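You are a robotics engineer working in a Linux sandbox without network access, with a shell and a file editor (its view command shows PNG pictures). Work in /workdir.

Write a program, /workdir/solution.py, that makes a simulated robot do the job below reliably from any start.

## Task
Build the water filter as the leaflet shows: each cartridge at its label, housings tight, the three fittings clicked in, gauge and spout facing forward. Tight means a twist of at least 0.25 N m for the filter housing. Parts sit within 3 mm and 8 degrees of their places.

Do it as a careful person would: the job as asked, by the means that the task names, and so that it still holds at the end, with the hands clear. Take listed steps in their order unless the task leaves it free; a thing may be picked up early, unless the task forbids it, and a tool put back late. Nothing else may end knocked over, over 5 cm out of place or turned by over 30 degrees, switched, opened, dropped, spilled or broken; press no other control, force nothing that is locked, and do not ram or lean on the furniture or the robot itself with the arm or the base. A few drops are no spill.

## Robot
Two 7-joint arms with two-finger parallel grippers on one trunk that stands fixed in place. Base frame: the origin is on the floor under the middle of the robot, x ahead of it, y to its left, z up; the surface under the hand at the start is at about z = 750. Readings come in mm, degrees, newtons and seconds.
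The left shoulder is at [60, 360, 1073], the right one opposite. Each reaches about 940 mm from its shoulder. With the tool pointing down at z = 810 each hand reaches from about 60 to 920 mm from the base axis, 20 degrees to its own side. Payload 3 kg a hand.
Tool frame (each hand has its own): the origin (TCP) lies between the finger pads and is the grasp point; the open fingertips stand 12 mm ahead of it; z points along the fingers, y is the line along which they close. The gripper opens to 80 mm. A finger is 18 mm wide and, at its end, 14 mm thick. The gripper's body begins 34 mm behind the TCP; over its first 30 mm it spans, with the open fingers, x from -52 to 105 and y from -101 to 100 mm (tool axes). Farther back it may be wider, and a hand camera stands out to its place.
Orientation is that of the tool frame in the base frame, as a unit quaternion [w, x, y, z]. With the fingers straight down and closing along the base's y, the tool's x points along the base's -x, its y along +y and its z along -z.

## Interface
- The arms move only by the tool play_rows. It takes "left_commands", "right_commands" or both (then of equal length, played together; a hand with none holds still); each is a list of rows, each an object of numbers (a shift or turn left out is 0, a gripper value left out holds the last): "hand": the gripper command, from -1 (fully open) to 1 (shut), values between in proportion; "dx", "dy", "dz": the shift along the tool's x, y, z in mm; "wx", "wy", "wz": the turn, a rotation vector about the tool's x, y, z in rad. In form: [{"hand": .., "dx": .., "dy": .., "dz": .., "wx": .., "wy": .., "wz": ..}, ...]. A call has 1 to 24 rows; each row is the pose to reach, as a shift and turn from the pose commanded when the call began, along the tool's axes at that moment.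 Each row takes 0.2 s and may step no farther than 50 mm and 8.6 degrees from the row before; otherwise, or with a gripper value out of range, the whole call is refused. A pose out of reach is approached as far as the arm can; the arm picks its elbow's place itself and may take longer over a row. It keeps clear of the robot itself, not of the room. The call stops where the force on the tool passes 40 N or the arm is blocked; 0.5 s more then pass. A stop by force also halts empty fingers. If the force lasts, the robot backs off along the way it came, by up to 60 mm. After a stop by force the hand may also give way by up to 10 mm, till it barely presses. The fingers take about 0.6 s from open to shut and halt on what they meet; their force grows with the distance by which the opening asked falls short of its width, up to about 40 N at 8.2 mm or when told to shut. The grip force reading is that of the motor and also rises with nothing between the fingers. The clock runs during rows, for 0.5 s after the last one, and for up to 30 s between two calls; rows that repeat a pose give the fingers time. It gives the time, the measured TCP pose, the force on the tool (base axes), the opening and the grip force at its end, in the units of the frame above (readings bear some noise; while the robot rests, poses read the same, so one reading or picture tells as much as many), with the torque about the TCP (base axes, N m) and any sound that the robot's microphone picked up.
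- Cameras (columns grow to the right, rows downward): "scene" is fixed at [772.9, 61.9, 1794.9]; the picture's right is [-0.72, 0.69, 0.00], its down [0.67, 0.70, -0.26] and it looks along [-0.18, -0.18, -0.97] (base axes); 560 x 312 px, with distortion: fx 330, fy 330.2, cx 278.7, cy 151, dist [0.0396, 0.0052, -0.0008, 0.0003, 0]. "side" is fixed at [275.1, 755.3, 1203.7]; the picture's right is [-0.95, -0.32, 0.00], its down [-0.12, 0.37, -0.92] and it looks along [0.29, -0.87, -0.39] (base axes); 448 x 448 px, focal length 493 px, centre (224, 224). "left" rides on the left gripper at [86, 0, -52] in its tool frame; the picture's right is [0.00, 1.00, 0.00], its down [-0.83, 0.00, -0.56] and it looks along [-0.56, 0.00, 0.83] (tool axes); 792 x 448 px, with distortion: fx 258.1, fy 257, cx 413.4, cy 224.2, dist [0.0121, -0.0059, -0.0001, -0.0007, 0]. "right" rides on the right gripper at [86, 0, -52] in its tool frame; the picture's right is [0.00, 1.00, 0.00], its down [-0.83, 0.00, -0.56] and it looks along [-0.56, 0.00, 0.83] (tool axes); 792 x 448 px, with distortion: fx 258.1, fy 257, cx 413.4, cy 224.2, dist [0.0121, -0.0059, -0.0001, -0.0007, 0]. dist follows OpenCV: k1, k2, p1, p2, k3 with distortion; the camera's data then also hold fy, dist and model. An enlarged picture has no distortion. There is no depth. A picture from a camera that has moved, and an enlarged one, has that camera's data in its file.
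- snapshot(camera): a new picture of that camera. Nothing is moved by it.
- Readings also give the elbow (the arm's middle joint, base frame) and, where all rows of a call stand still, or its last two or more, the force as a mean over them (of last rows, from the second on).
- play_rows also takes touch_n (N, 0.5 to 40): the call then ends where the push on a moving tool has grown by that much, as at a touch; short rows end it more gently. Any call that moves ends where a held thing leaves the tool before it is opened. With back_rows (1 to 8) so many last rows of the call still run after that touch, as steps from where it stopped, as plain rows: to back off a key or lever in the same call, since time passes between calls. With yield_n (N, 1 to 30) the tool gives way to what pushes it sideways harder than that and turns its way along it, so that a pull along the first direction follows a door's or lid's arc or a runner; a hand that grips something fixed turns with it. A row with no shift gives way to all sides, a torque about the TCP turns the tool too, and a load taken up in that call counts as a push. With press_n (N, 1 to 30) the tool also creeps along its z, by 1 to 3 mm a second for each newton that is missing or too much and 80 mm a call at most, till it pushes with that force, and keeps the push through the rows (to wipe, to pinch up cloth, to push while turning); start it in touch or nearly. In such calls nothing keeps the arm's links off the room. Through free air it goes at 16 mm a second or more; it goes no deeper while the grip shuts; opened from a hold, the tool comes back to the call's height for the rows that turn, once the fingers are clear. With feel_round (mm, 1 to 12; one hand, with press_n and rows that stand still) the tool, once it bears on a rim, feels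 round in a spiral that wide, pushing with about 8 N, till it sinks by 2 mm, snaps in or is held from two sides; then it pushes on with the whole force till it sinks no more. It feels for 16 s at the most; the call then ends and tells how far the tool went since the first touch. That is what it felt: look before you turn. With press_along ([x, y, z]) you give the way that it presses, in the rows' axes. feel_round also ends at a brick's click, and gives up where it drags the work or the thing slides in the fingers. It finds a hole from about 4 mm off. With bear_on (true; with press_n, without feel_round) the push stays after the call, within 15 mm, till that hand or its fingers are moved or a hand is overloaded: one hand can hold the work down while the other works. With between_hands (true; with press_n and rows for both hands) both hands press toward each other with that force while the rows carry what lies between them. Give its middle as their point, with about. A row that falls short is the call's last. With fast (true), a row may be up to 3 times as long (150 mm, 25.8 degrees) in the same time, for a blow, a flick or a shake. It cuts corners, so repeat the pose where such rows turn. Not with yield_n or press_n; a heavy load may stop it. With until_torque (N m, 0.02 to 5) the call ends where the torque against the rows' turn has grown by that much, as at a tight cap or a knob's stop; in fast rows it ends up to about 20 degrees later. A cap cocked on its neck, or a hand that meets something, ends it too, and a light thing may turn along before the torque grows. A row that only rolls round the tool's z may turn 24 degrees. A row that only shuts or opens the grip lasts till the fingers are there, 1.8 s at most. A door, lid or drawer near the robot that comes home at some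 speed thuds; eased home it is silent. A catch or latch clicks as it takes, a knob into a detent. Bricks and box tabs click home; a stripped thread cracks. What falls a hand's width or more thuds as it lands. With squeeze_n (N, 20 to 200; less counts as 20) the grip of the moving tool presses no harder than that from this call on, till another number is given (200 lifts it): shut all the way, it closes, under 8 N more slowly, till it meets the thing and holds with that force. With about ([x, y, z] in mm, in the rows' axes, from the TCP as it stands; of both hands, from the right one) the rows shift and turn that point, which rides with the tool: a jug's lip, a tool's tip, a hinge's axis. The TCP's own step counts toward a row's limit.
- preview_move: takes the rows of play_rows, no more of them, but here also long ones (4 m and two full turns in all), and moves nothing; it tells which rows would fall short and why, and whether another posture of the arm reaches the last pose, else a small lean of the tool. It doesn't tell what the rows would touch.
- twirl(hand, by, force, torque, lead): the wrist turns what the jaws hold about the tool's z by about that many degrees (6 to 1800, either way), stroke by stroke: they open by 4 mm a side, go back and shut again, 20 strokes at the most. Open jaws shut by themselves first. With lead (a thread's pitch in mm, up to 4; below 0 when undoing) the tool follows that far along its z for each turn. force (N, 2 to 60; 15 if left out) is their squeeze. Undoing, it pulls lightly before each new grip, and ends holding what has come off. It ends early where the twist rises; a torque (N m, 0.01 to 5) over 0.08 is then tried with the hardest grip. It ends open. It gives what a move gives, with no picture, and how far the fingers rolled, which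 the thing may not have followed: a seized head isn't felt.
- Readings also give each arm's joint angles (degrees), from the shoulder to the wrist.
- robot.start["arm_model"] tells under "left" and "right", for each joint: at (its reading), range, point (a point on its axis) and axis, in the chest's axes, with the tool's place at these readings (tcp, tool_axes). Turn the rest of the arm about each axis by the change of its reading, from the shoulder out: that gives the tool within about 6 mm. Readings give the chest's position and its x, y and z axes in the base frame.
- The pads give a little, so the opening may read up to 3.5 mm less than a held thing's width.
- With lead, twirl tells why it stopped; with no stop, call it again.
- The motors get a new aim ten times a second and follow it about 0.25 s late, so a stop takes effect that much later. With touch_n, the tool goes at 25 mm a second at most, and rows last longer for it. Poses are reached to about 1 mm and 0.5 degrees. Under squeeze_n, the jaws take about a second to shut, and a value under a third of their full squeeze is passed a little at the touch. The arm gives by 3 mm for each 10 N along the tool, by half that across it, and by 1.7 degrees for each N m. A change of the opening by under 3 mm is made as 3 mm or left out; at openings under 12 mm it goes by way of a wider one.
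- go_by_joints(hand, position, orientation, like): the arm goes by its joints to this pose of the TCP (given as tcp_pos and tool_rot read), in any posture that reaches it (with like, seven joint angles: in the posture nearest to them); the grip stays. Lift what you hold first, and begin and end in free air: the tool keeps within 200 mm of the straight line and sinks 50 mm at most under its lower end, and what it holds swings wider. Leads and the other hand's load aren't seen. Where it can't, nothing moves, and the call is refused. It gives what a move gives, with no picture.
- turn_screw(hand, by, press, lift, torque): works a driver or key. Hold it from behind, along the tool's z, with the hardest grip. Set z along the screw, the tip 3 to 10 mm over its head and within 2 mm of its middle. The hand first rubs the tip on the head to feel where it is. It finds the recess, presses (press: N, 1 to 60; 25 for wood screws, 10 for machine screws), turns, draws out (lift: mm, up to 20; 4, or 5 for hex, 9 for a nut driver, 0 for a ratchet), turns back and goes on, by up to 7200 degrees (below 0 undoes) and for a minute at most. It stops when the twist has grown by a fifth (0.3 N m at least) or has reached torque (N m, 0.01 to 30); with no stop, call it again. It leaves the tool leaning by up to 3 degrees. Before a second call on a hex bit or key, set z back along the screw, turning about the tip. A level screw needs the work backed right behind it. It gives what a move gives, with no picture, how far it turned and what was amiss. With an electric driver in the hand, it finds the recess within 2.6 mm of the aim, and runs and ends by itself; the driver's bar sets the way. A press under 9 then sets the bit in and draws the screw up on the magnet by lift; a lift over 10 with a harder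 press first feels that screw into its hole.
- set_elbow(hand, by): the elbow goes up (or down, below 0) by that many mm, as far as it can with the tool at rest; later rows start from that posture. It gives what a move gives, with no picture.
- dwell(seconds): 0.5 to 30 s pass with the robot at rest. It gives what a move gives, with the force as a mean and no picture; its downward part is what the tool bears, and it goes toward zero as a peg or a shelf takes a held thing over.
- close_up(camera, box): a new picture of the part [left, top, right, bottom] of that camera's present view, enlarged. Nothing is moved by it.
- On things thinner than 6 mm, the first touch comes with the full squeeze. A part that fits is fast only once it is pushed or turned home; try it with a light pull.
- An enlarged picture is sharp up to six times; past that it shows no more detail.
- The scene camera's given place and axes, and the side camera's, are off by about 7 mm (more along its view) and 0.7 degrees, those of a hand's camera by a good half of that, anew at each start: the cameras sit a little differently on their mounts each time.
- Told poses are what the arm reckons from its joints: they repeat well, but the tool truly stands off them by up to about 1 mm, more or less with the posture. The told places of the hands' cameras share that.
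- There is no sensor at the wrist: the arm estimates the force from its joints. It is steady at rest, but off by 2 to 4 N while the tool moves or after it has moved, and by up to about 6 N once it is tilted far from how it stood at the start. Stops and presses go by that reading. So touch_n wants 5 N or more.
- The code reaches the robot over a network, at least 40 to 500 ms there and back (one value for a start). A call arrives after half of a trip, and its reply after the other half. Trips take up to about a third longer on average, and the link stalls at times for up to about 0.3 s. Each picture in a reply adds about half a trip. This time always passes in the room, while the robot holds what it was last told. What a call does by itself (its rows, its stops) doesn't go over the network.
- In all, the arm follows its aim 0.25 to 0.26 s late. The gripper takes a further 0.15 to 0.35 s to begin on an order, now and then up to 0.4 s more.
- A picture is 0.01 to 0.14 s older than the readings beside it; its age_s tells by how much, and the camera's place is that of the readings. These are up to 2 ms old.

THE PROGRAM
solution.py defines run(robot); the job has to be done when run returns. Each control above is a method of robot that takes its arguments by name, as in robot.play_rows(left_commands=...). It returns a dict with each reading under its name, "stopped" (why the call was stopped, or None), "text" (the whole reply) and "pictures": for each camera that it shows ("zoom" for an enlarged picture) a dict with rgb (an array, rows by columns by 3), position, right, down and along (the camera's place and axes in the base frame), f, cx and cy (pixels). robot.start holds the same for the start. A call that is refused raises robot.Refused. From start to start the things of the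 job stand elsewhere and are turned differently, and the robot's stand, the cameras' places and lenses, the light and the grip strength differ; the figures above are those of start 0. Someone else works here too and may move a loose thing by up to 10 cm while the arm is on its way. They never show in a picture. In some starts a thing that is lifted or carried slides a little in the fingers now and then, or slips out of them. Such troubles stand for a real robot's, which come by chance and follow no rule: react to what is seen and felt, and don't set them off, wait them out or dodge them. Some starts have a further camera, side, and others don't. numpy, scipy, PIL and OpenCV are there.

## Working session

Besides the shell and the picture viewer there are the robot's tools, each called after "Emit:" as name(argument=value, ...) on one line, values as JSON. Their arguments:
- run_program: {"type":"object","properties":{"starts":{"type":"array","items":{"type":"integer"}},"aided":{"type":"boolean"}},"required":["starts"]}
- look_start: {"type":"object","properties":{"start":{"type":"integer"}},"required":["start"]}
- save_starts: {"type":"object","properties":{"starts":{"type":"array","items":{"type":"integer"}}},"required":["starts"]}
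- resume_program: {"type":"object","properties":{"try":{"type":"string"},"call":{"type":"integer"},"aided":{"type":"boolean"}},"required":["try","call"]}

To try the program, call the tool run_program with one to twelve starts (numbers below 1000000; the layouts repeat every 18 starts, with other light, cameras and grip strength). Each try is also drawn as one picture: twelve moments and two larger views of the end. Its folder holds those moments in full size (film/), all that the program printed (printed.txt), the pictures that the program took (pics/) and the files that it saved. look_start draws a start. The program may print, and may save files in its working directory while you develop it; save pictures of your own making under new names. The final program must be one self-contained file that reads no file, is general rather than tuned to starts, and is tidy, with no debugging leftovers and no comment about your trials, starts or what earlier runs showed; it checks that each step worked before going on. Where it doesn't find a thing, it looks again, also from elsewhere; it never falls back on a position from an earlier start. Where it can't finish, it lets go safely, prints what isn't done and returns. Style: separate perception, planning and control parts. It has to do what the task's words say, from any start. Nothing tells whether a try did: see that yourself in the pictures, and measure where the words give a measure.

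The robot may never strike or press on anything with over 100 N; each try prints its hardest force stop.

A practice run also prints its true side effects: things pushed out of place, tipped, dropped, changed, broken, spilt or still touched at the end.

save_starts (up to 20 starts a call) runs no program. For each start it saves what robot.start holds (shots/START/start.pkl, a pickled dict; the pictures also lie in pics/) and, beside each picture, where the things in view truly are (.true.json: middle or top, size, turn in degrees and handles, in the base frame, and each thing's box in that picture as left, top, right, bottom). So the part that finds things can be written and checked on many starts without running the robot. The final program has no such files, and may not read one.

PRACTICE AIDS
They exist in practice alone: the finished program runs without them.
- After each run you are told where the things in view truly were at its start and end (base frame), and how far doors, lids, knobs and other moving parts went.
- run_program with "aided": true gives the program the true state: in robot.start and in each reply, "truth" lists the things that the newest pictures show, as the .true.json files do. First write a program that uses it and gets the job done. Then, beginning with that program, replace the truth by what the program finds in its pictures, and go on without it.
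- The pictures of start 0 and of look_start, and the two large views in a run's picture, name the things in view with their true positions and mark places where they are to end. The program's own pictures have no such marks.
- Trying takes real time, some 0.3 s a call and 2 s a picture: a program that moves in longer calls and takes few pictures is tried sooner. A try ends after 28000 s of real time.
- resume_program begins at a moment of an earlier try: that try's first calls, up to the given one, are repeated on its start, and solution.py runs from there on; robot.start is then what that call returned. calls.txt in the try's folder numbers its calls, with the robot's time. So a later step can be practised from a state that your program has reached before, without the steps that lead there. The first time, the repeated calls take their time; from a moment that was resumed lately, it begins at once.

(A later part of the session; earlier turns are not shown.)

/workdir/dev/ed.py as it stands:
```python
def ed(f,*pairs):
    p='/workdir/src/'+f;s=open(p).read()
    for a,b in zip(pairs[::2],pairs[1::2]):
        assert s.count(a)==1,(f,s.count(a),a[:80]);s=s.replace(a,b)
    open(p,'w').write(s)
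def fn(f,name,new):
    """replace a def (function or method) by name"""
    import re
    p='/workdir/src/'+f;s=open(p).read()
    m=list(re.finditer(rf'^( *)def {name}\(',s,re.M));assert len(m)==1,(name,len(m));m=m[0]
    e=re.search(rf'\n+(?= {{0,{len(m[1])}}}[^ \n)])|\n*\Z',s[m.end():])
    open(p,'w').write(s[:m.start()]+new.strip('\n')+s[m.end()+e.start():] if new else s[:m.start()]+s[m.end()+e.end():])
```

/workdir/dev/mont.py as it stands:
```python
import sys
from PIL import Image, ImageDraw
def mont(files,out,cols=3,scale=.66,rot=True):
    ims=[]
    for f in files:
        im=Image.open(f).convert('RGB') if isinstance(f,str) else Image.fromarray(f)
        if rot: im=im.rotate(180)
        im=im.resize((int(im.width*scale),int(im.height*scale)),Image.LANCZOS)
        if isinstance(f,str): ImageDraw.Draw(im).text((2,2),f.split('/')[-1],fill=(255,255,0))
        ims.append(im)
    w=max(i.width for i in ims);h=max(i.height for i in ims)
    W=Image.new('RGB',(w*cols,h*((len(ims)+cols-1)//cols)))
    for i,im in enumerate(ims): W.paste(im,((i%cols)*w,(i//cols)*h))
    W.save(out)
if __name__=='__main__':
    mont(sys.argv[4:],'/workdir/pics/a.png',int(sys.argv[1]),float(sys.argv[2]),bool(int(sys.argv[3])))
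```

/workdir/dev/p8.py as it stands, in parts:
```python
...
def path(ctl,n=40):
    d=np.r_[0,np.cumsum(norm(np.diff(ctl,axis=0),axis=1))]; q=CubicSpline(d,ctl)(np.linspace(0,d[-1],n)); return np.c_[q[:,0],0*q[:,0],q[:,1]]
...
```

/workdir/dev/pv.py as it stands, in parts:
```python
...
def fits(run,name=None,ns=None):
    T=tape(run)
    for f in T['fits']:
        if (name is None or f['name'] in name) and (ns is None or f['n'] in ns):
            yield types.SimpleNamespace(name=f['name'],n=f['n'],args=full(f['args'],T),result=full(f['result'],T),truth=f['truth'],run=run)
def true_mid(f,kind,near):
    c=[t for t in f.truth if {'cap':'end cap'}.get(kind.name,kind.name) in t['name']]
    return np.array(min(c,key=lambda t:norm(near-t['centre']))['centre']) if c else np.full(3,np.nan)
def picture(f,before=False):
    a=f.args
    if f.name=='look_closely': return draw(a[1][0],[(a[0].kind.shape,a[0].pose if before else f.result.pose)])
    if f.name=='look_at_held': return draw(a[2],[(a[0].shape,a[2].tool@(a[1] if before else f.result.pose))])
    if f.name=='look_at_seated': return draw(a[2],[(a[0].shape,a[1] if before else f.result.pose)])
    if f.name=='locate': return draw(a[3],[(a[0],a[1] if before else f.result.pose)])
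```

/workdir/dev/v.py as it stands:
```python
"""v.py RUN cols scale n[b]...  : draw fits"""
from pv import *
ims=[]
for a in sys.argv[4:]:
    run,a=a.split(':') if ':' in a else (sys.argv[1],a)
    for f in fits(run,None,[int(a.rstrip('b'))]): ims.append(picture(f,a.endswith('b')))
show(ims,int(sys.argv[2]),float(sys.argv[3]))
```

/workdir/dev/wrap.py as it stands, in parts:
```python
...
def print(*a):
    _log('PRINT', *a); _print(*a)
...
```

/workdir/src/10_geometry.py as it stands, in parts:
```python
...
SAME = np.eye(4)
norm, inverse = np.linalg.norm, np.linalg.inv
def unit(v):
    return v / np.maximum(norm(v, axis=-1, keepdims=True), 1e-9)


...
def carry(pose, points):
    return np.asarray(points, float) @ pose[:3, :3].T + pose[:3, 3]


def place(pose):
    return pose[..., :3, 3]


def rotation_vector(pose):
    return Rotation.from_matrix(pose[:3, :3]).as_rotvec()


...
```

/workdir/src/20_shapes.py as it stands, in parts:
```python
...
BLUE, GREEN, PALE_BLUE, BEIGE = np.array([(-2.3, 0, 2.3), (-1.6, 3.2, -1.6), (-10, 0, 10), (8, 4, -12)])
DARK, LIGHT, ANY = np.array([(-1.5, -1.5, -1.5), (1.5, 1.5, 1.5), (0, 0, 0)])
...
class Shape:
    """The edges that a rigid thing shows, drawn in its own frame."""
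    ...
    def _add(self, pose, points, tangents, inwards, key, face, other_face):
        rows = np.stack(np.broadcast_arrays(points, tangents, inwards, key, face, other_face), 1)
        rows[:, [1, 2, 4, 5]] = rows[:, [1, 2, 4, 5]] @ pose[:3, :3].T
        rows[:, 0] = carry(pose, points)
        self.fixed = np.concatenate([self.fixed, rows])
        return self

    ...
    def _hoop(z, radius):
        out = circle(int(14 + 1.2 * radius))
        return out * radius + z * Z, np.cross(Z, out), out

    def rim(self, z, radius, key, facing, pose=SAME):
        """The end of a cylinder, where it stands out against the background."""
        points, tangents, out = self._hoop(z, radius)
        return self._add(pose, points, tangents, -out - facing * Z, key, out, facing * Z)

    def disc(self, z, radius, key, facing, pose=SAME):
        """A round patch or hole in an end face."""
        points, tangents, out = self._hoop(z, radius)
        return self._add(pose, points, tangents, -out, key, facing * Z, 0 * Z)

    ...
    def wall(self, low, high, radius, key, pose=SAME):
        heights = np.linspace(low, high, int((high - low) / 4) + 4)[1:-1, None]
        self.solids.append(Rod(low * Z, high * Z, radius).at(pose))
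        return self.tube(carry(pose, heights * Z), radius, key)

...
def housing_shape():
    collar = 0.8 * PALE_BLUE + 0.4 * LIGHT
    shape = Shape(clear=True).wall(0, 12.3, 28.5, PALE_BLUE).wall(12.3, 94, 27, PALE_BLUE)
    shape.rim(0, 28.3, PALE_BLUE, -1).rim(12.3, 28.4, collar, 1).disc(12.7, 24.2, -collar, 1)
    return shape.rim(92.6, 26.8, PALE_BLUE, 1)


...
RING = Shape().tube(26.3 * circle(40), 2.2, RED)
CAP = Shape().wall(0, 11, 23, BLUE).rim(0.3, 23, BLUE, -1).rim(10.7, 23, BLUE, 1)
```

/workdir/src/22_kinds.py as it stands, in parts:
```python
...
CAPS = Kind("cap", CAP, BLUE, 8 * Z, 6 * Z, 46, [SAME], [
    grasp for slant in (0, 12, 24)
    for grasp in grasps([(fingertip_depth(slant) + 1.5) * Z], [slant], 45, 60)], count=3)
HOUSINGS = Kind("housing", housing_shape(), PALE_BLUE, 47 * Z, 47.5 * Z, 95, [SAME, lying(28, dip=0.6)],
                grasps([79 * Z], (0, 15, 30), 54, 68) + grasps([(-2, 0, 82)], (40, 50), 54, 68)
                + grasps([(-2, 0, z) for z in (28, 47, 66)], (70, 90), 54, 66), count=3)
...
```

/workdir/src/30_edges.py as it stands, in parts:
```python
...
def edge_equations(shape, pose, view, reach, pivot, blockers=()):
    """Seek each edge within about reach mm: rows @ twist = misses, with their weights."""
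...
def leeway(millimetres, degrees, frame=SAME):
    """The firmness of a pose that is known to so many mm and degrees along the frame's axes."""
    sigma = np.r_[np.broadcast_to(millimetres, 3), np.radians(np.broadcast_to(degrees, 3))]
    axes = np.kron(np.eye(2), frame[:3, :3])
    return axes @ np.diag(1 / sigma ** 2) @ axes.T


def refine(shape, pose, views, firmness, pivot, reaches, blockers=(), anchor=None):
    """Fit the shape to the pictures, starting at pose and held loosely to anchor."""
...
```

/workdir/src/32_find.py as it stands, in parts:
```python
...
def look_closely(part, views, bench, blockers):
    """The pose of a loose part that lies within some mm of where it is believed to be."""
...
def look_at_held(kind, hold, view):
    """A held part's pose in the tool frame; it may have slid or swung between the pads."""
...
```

View /workdir/pics/a.png

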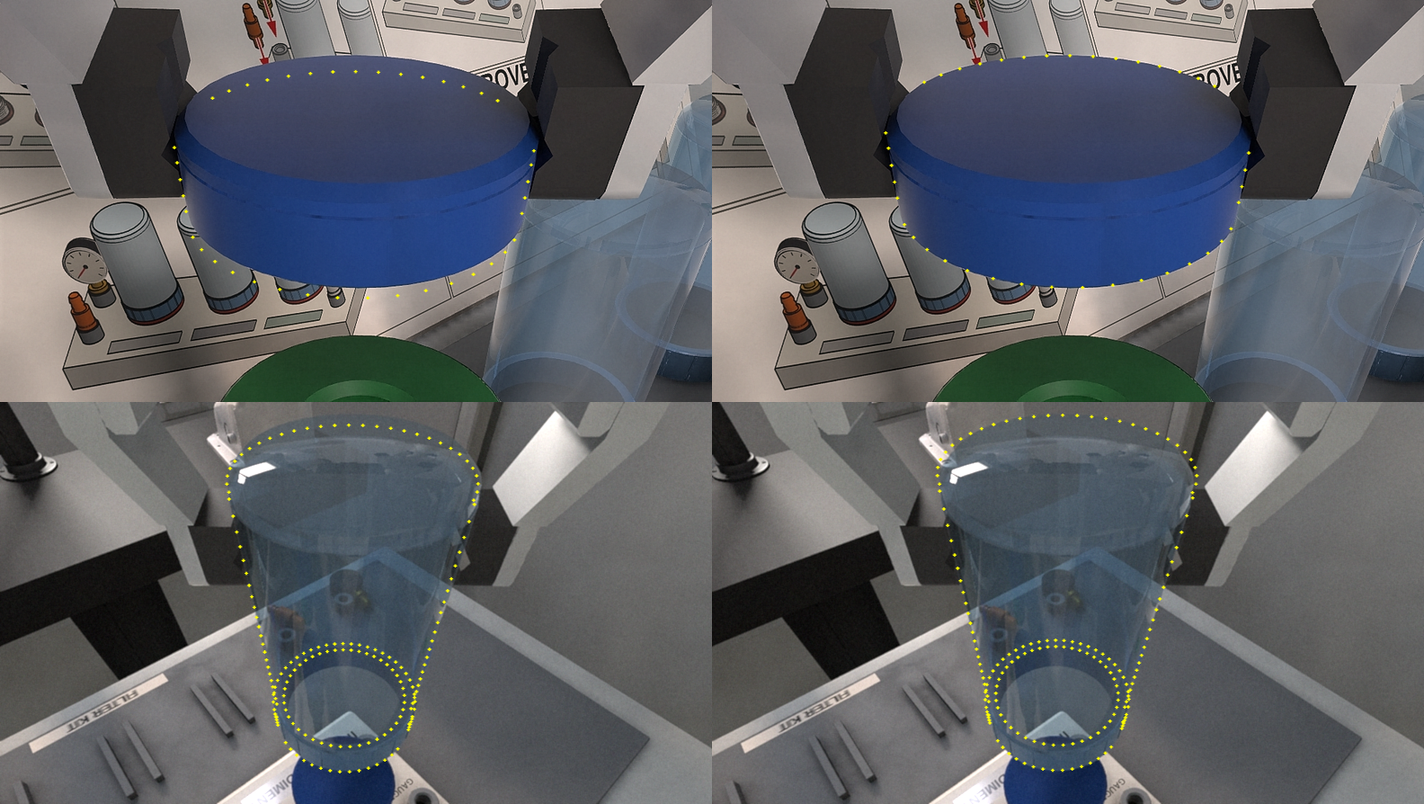

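```bash
cd /workdir/dev && cat > m1.py <<'EOF'
from pv import *
def cases(kind):
    out=[]
    for f in fits('021',['look_at_held','look_closely','look_at_seated']):
        if f.name=='look_at_held' and f.args[0] is kind and f.args[1][2,3]>(79 if kind is HOUSINGS else 0):
            v=f.args[2];p=v.tool@f.args[1]
            out.append(('held',v,p,f.n))
        elif f.name=='look_closely' and f.args[0].kind is kind: out.append(('close',f.args[1][0],f.result.pose,f.n))
        if len(out)>=12: break
    return out
def offsets(kind,groups):
    C=cases(kind)
    for tag,v,p,n in C:
        p=refine(kind.shape,p,[v],leeway((2,2,.01),(.01,.01,.01)),0*Z,(1.5,1,.7,.5)).pose
        row=[]
        for g in groups:
            sh=g(); sh.clear=kind.shape.clear; sh.solids=kind.shape.solids
            rows,miss,w=edge_equations(sh,p,v,1.5,place(p))
            ok=w>np.max(w,initial=0)*.3
            # miss = pull . displacement ; report outward offset
            row.append(f"{-np.median(miss[ok]):5.2f}/{ok.sum():2d}" if ok.any() else '  -     ')
        el=np.degrees(np.arcsin(unit(v.eye-carry(p,kind.middle))[2]))
        print(tag,n,f"el{el:.0f}",*row)
offsets(CAPS,[lambda:Shape().wall(0,11,23,BLUE),lambda:Shape().rim(.3,23,BLUE,-1),lambda:Shape().rim(10.7,23,BLUE,1)])
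c=0.8*PALE_BLUE+.4*LIGHT
offsets(HOUSINGS,[lambda:Shape().wall(0,12.3,28.5,PALE_BLUE),lambda:Shape().wall(12.3,94,27,PALE_BLUE),lambda:Shape().rim(0,28.3,PALE_BLUE,-1),lambda:Shape().rim(12.3,28.4,c,1),lambda:Shape().disc(12.7,24.2,-c,1),lambda:Shape().rim(92.6,26.8,PALE_BLUE,1)])
EOF
python m1.py; python v.py 021 2 .9 397 335 355 420
```

```text
close 280 el59  0.02/ 8 -0.03/13  0.04/28
held 289 el34   -      -0.00/15  1.19/17
close 308 el59  0.04/ 8 -0.00/13  0.05/27
held 317 el34   -      -0.05/14  1.44/17
close 335 el52  0.04/ 8 -0.01/14  0.04/26
held 345 el23  0.32/ 1 -0.05/16  1.78/16
close 397 el62  0.58/10  0.16/44  0.43/13  0.40/34  0.01/42  0.11/31
held 407 el42  0.29/10  0.37/37  0.08/ 7  0.46/32  0.33/43  1.58/30
close 925 el62  0.25/10  0.20/44  0.36/13  0.33/35  0.07/43 -0.11/31
close 985 el61  0.30/10  0.28/42  0.42/13  0.31/34  0.03/43 -0.06/30
close 1046 el61  0.56/10  0.34/44  0.36/13  0.40/34  0.04/43 -0.03/29
close 1105 el62  0.52/10  0.29/44  0.38/13  0.32/35  0.02/43 -0.01/29
close 1165 el61  0.65/10  0.34/44  0.48/13  0.40/33  0.05/43  0.05/30
close 1226 el61  0.64/10  0.29/44  0.48/13  0.44/34  0.04/43 -0.00/30
held 1235 el42  0.24/10  0.54/44  0.28/13  0.52/32  0.20/41  1.71/30
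close 1285 el62  0.55/10  0.27/44  0.46/13  0.38/33  0.02/43  0.08/30
held 1294 el42  0.23/10  0.49/37  0.32/12  0.51/32  0.33/42  1.76/30
close 1344 el62  0.24/10  0.21/44  0.44/14  0.38/34  0.00/43 -0.08/31
```

View /workdir/pics/a.png

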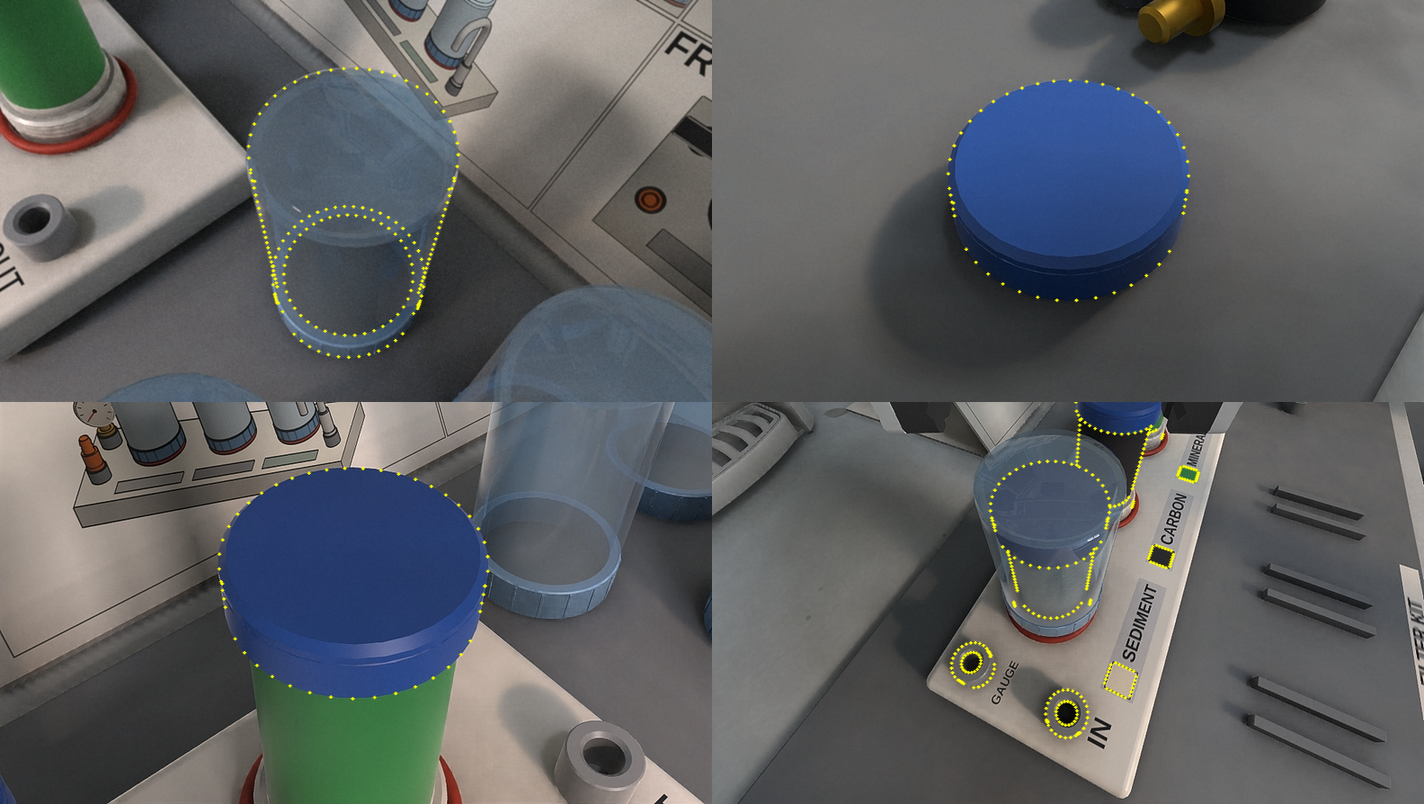

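```bash
cd /workdir/dev && python - <<'EOF'
from ed import *
ed('20_shapes.py','''    def disc(self, z''','''    def bevel(self, z, radius, size, key):
        """The top of a cylinder with its edge bevelled."""
        for height, reach, lower in ((z - size, radius, True), (z, radius - size, False)):
            points, tangents, out = self._hoop(height, reach)
            self._add(SAME, points, tangents, -out - Z, key, unit(out + Z), out if lower else Z)
        return self

    def disc(self, z''',
'''    shape = Shape(clear=True).wall(0, 12.3, 28.5, PALE_BLUE).wall(12.3, 94, 27, PALE_BLUE)
    shape.rim(0, 28.3, PALE_BLUE, -1).rim(12.3, 28.4, collar, 1).disc(12.7, 24.2, -collar, 1)
    return shape.rim(92.6, 26.8, PALE_BLUE, 1)
''','''    shape = Shape(clear=True).wall(0, 12.3, 28.9, PALE_BLUE).wall(12.3, 94, 27.3, PALE_BLUE)
    shape.rim(0, 28.7, PALE_BLUE, -1).rim(12.3, 28.8, collar, 1).disc(12.7, 24.3, -collar, 1)
    return shape.bevel(95, 27.1, 2.3, PALE_BLUE)
''','.rim(0.3, 23, BLUE, -1).rim(10.7, 23, BLUE, 1)','.rim(0.3, 23, BLUE, -1).bevel(12.2, 23, 1.6, BLUE)')
EOF
python - <<'EOF'
import sys;sys.path.insert(0,'/workdir/dev')
from pv import *
for f in fits('021',['look_at_held','look_closely']):
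    if f.name=='look_closely':
        r=look_closely(*f.args); print(f.n,r.kind.name,'close',r.middle-true_mid(f,r.kind,r.middle),f"{r.score:.2f} was {f.result.score:.2f}");continue
    k,h,v=f.args; m=look_at_held(*f.args);r=m.pose
    mid=lambda H:carry(v.tool@H,k.middle)
    t=true_mid(f,k,mid(h))
    print(f.n,k.name,'fit-prior(tool)',place(r)-place(h),'swing',np.degrees(rotation_vector(r@inverse(h))),f"s{m.score:.2f}",'fit-true',mid(r)-t)
    if f.n>1000: break
EOF
cat p5.py; python p5.py 2>&1 | tail -60
```

```text
198 sediment close [ 0.22 -0.48  0.05] 0.72 was 0.72
207 sediment fit-prior(tool) [-0.6  -0.77 -0.2 ] swing [ 0.31  0.13 -0.12] s0.62 fit-true [ 1.75 -0.68  0.45]
222 mineral close [ 1.23 -0.85  0.11] 0.85 was 0.85
233 mineral fit-prior(tool) [-0.62  0.34 -0.12] swing [-0.23 -0.2  -0.17] s0.70 fit-true [1.01 0.03 0.11]
250 carbon close [ 1.12 -0.37  0.14] 0.87 was 0.87
260 carbon fit-prior(tool) [-0.7  -0.29 -0.57] swing [ 0.01 -0.05  0.05] s0.95 fit-true [ 0.47 -1.04  0.11]
280 cap close [ 1.15 -0.81  0.08] 0.95 was 0.95
289 cap fit-prior(tool) [ 1.69 -0.36 -2.36] swing [0.23 2.14 0.16] s0.89 fit-true [-0.27  0.1   2.09]
308 cap close [ 1.55 -0.47  0.12] 0.95 was 0.95
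317 cap fit-prior(tool) [-0.07 -0.42 -1.42] swing [ 0.42 -0.04  0.02] s0.88 fit-true [ 1.72 -0.79  0.59]
335 cap close [ 0.43 -0.3   0.12] 0.93 was 0.93
345 cap fit-prior(tool) [-0.27 -0.24 -1.33] swing [-0.24  0.35  0.12] s0.79 fit-true [ 1.53 -0.93  0.69]
397 housing close [ 0.09 -0.38  0.55] 0.72 was 0.71
407 housing fit-prior(tool) [-1.22 -0.36 -0.2 ] swing [-0.04 -1.14 -0.03] s0.57 fit-true [-0.8   0.01  0.47]
925 housing close [-0.37 -0.45  0.46] 0.64 was 0.64
934 housing fit-prior(tool) [-1.42  0.37  0.17] swing [-0.49 -0.8  -0.02] s0.68 fit-true [-0.27 -1.01  0.94]
944 housing fit-prior(tool) [-1.79  0.06  1.21] swing [-0.03 -0.83 -0.  ] s0.68 fit-true [-0.15  0.1   0.59]
954 housing fit-prior(tool) [-1.67  0.13  1.21] swing [-0.06 -0.79  0.  ] s0.67 fit-true [-0.39 -0.28  0.08]
985 housing close [-0.38 -1.37  0.5 ] 0.63 was 0.63
994 housing fit-prior(tool) [-1.24  0.21 -0.03] swing [-0.22 -0.79  0.  ] s0.67 fit-true [-0.29 -0.83  0.19]
1005 housing fit-prior(tool) [-1.35  0.44  0.68] swing [-0.41 -0.42 -0.  ] s0.68 fit-true [-0.38  0.02  0.6 ]
from pv import *
cal=pickle.load(open('cal.pkl','rb')); S=pickle.load(open('survey.pkl','rb')); K={k.name:k for k in KINDS}; res={}; ims={}; out=[]
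for s in STARTS:
    D=load(s); known=[Part(K[n],p) for n,p in S[s]]
    for v in D['views']:
        k=[k for k in KINDS if {'cap':'end cap'}.get(k.name,k.name) in v['tag']]
        if not k: continue
        k=k[0]; E,B=cal[s,v['side']]; V=View(v['pic'],v['tool'],E); bench=Bench(shift(D['board']),B)
        p=min([p for p in known if p.kind is k]+[Part(k,SAME)],key=lambda p:norm(p.middle-v['target']))
        if k is SPOUT: p=Part(k,shift(D['board']+HOLDERS['spout']+[1,1,1]))
        bl=[r for q in known if q.kind not in(HOUSINGS,SPOUT) and norm(q.middle-p.middle)>1 for r in q.solids]
        q=look_closely(p,[V],bench,bl); t,e=cmp(D,q,place(B)-D['board']-[66,0,26])
        tilt=angle_between(q.pose[:3,2],Z)
        ax=''
        if t['tilt']>45 and k.round: ax=f" ax{wrapped(heading(q.pose[:3,2])-t['yaw']):.0f}"
        res.setdefault(k.name,[]).append(f"{s}:{q.score:.2f}({e[0]:.1f},{e[1]:.1f},{e[2]:.1f}) {tilt-t['tilt']:.0f}°{ax}")
        ims.setdefault(k.name,[]).append((q.score,draw(V,[(k.shape,q.pose)]))); out.append((s,k.name,v,q.pose))
for k,r in res.items(): print(k,*r,sep=' | ')
pickle.dump(out,open('close.pkl','wb'))
show([im for k in sys.argv[1:] for _,im in sorted(ims[k],key=lambda a:a[0])[:4]],4,.48)
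ring | 18:0.93(-1.1,-0.1,-0.1) 0° | 18:0.94(-0.6,0.6,0.0) 0° | 20:0.92(-1.0,0.4,0.1) 0° | 20:0.92(-0.8,0.4,-0.1) 0° | 21:0.92(-0.6,0.1,0.1) 0° | 21:0.93(-0.6,0.8,-0.2) 0° | 22:0.92(-0.9,-0.7,-0.1) 0° | 22:0.93(-0.4,0.0,-0.1) 0° | 23:0.94(-0.9,-0.0,0.3) 0° | 23:0.91(-0.4,0.6,-0.0) 0° | 25:0.92(-0.5,-0.3,0.1) 0° | 25:0.92(-0.7,0.6,-0.2) 0° | 28:0.93(-0.4,-0.5,0.1) 0° | 28:0.91(-0.5,-0.1,0.1) 0° | 33:0.94(-1.1,0.8,-0.1) 0° | 33:0.94(-0.7,0.5,-0.1) 0°
sediment | 18:0.74(-1.4,0.4,-0.5) 0° | 20:0.68(-0.5,-0.7,-0.2) -0° | 21:0.80(-1.6,0.7,0.3) 1° | 22:0.76(-1.3,-0.1,0.4) 0° | 23:0.74(-1.1,-0.2,0.3) 0° | 25:0.75(-1.7,-0.9,-0.0) 0° | 28:0.73(-1.0,-0.5,0.6) 1° | 33:0.67(-0.9,0.1,0.3) -1°
carbon | 18:0.89(-1.1,-0.1,-0.1) 0° | 20:0.81(-1.2,0.1,-0.0) 0° | 21:0.89(-1.2,0.1,0.0) 0° | 22:0.84(-1.2,-0.3,-0.0) 0° | 23:0.79(-1.5,0.3,0.1) 0° | 25:0.85(-0.4,-0.4,0.0) 0° | 28:0.85(-0.6,-0.5,0.1) 0° | 33:0.89(-1.2,0.7,-0.2) 1°
mineral | 18:0.87(-1.1,-0.2,-0.2) 0° | 20:0.90(-1.1,-0.2,-0.1) 0° | 21:0.90(-0.8,-0.2,0.1) 0° | 22:0.90(-0.7,-0.5,-0.1) 0° | 23:0.89(-1.3,0.1,0.1) 0° | 25:0.86(-0.7,-0.4,0.0) 0° | 28:0.87(-0.4,0.0,-0.0) 0° | 33:0.86(-1.3,0.5,-0.2) 1°
cap | 18:0.93(-1.1,0.3,-0.1) 0° | 18:0.92(-0.7,0.1,-0.1) 0° | 20:0.94(-1.3,-0.1,0.0) 0° | 20:0.94(-0.9,-0.1,0.1) 0° | 21:0.93(-0.9,0.1,0.1) 0° | 21:0.94(-1.2,0.1,0.0) 0° | 22:0.93(-0.9,-0.3,-0.1) 0° | 22:0.87(-1.0,-0.6,-0.2) 0° | 23:0.94(-1.1,0.4,0.2) 0° | 23:0.94(-1.1,0.2,0.2) 0° | 25:0.93(-0.7,-0.4,-0.0) 0° | 25:0.92(-0.7,-0.2,0.0) 0° | 28:0.93(-0.7,-0.5,0.1) 0° | 28:0.93(-0.6,-0.4,0.1) 0° | 33:0.95(-1.0,0.4,-0.2) 0° | 33:0.93(-0.9,0.4,-0.2) 0°
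connector | 18:0.88(-1.0,-0.5,-0.0) -0° ax-80 | 20:0.61(-0.9,0.1,0.3) -0° ax98 | 21:0.83(-0.8,0.0,0.1) 0° ax-80 | 22:0.87(-0.7,-0.5,-0.1) -0° ax80 | 23:0.85(-0.8,0.6,0.4) 0° ax80 | 25:0.85(-1.3,-0.6,0.1) 0° ax-80 | 28:0.81(-0.6,-0.9,0.3) -0° ax81
gauge | 18:0.71(-0.0,-0.0,0.0) -0° | 20:0.71(-1.0,0.2,-0.1) 1° | 21:0.69(-0.6,-0.0,-0.1) 0° | 22:0.56(-0.5,-0.2,-0.0) -0° | 23:0.68(-1.3,0.7,0.5) -1° | 25:0.68(0.4,-1.2,0.1) -0° | 28:0.75(-0.2,-0.6,0.2) -1° | 33:0.57(-1.5,-0.2,0.0) -0°
housing | 18:0.55(-0.7,-0.2,-1.3) 0° ax-0 | 18:0.57(-1.1,0.6,0.0) 0° ax-174 | 18:0.58(-1.2,1.0,-0.4) -1° ax1 | 20:0.74(-0.9,0.4,0.3) 0° | 20:0.51(-0.5,0.6,-1.0) -0° ax-0 | 20:0.54(-1.3,0.1,-0.6) 0° ax-0 | 21:0.68(-0.3,0.6,0.1) 0° | 21:0.48(-0.6,0.3,-0.5) 0° ax-0 | 21:0.68(-0.4,0.4,-0.4) 1° ax-0 | 22:0.77(0.3,-0.2,0.4) 0° | 22:0.51(0.2,-0.5,-0.6) 1° ax1 | 22:0.54(-0.4,0.4,0.3) 0° | 23:0.57(-0.7,-0.1,-0.8) 1° ax0 | 23:0.65(-0.7,0.1,0.3) 0° | 23:0.66(-0.1,0.2,-0.3) 1° ax-1 | 25:0.77(-0.9,0.2,0.2) 0° | 25:0.73(-0.9,0.6,0.4) 0° | 25:0.51(-1.2,0.3,-0.7) 1° ax-1 | 28:0.75(-0.7,0.1,0.5) 0° | 28:0.75(-0.6,0.1,0.7) 0° | 28:0.47(-0.9,0.1,-0.2) -0° ax-1 | 33:0.52(-0.3,0.2,-0.8) -1° ax0 | 33:0.61(-1.4,-0.1,-1.0) -0° ax-1 | 33:0.68(-1.0,0.1,0.3) 1°
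spout | 18:0.74(-1.4,0.5,0.0) -1° | 20:0.74(-1.8,-0.4,-0.1) -1° | 21:0.70(-0.9,0.3,-0.4) -1° | 22:0.74(-1.3,-0.1,-0.2) -1° | 23:0.77(-1.1,-0.3,-0.2) -1° | 25:0.68(3.2,0.5,-0.2) -0° | 28:0.76(-1.5,-0.5,-0.0) -1° | 33:0.75(-1.9,0.3,-0.2) -1°
Traceback (most recent call last):
  File "/workdir/dev/p5.py", line 20, in <module>
    show([im for k in sys.argv[1:] for _,im in sorted(ims[k],key=lambda a:a[0])[:4]],4,.48)
    ~~~~^^^^^^^^^^^^^^^^^^^^^^^^^^^^^^^^^^^^^^^^^^^^^^^^^^^^^^^^^^^^^^^^^^^^^^^^^^^^^^^^^^^
  File "/workdir/dev/pv.py", line 24, in show
    def show(ims,cols=3,scale=.64): mont(ims,'/workdir/pics/a.png',cols,scale,True)
                                    ~~~~^^^^^^^^^^^^^^^^^^^^^^^^^^^^^^^^^^^^^^^^^^^
  File "/workdir/dev/mont.py", line 11, in mont
    w=max(i.width for i in ims);h=max(i.height for i in ims)
ValueError: max() iterable argument is empty
```

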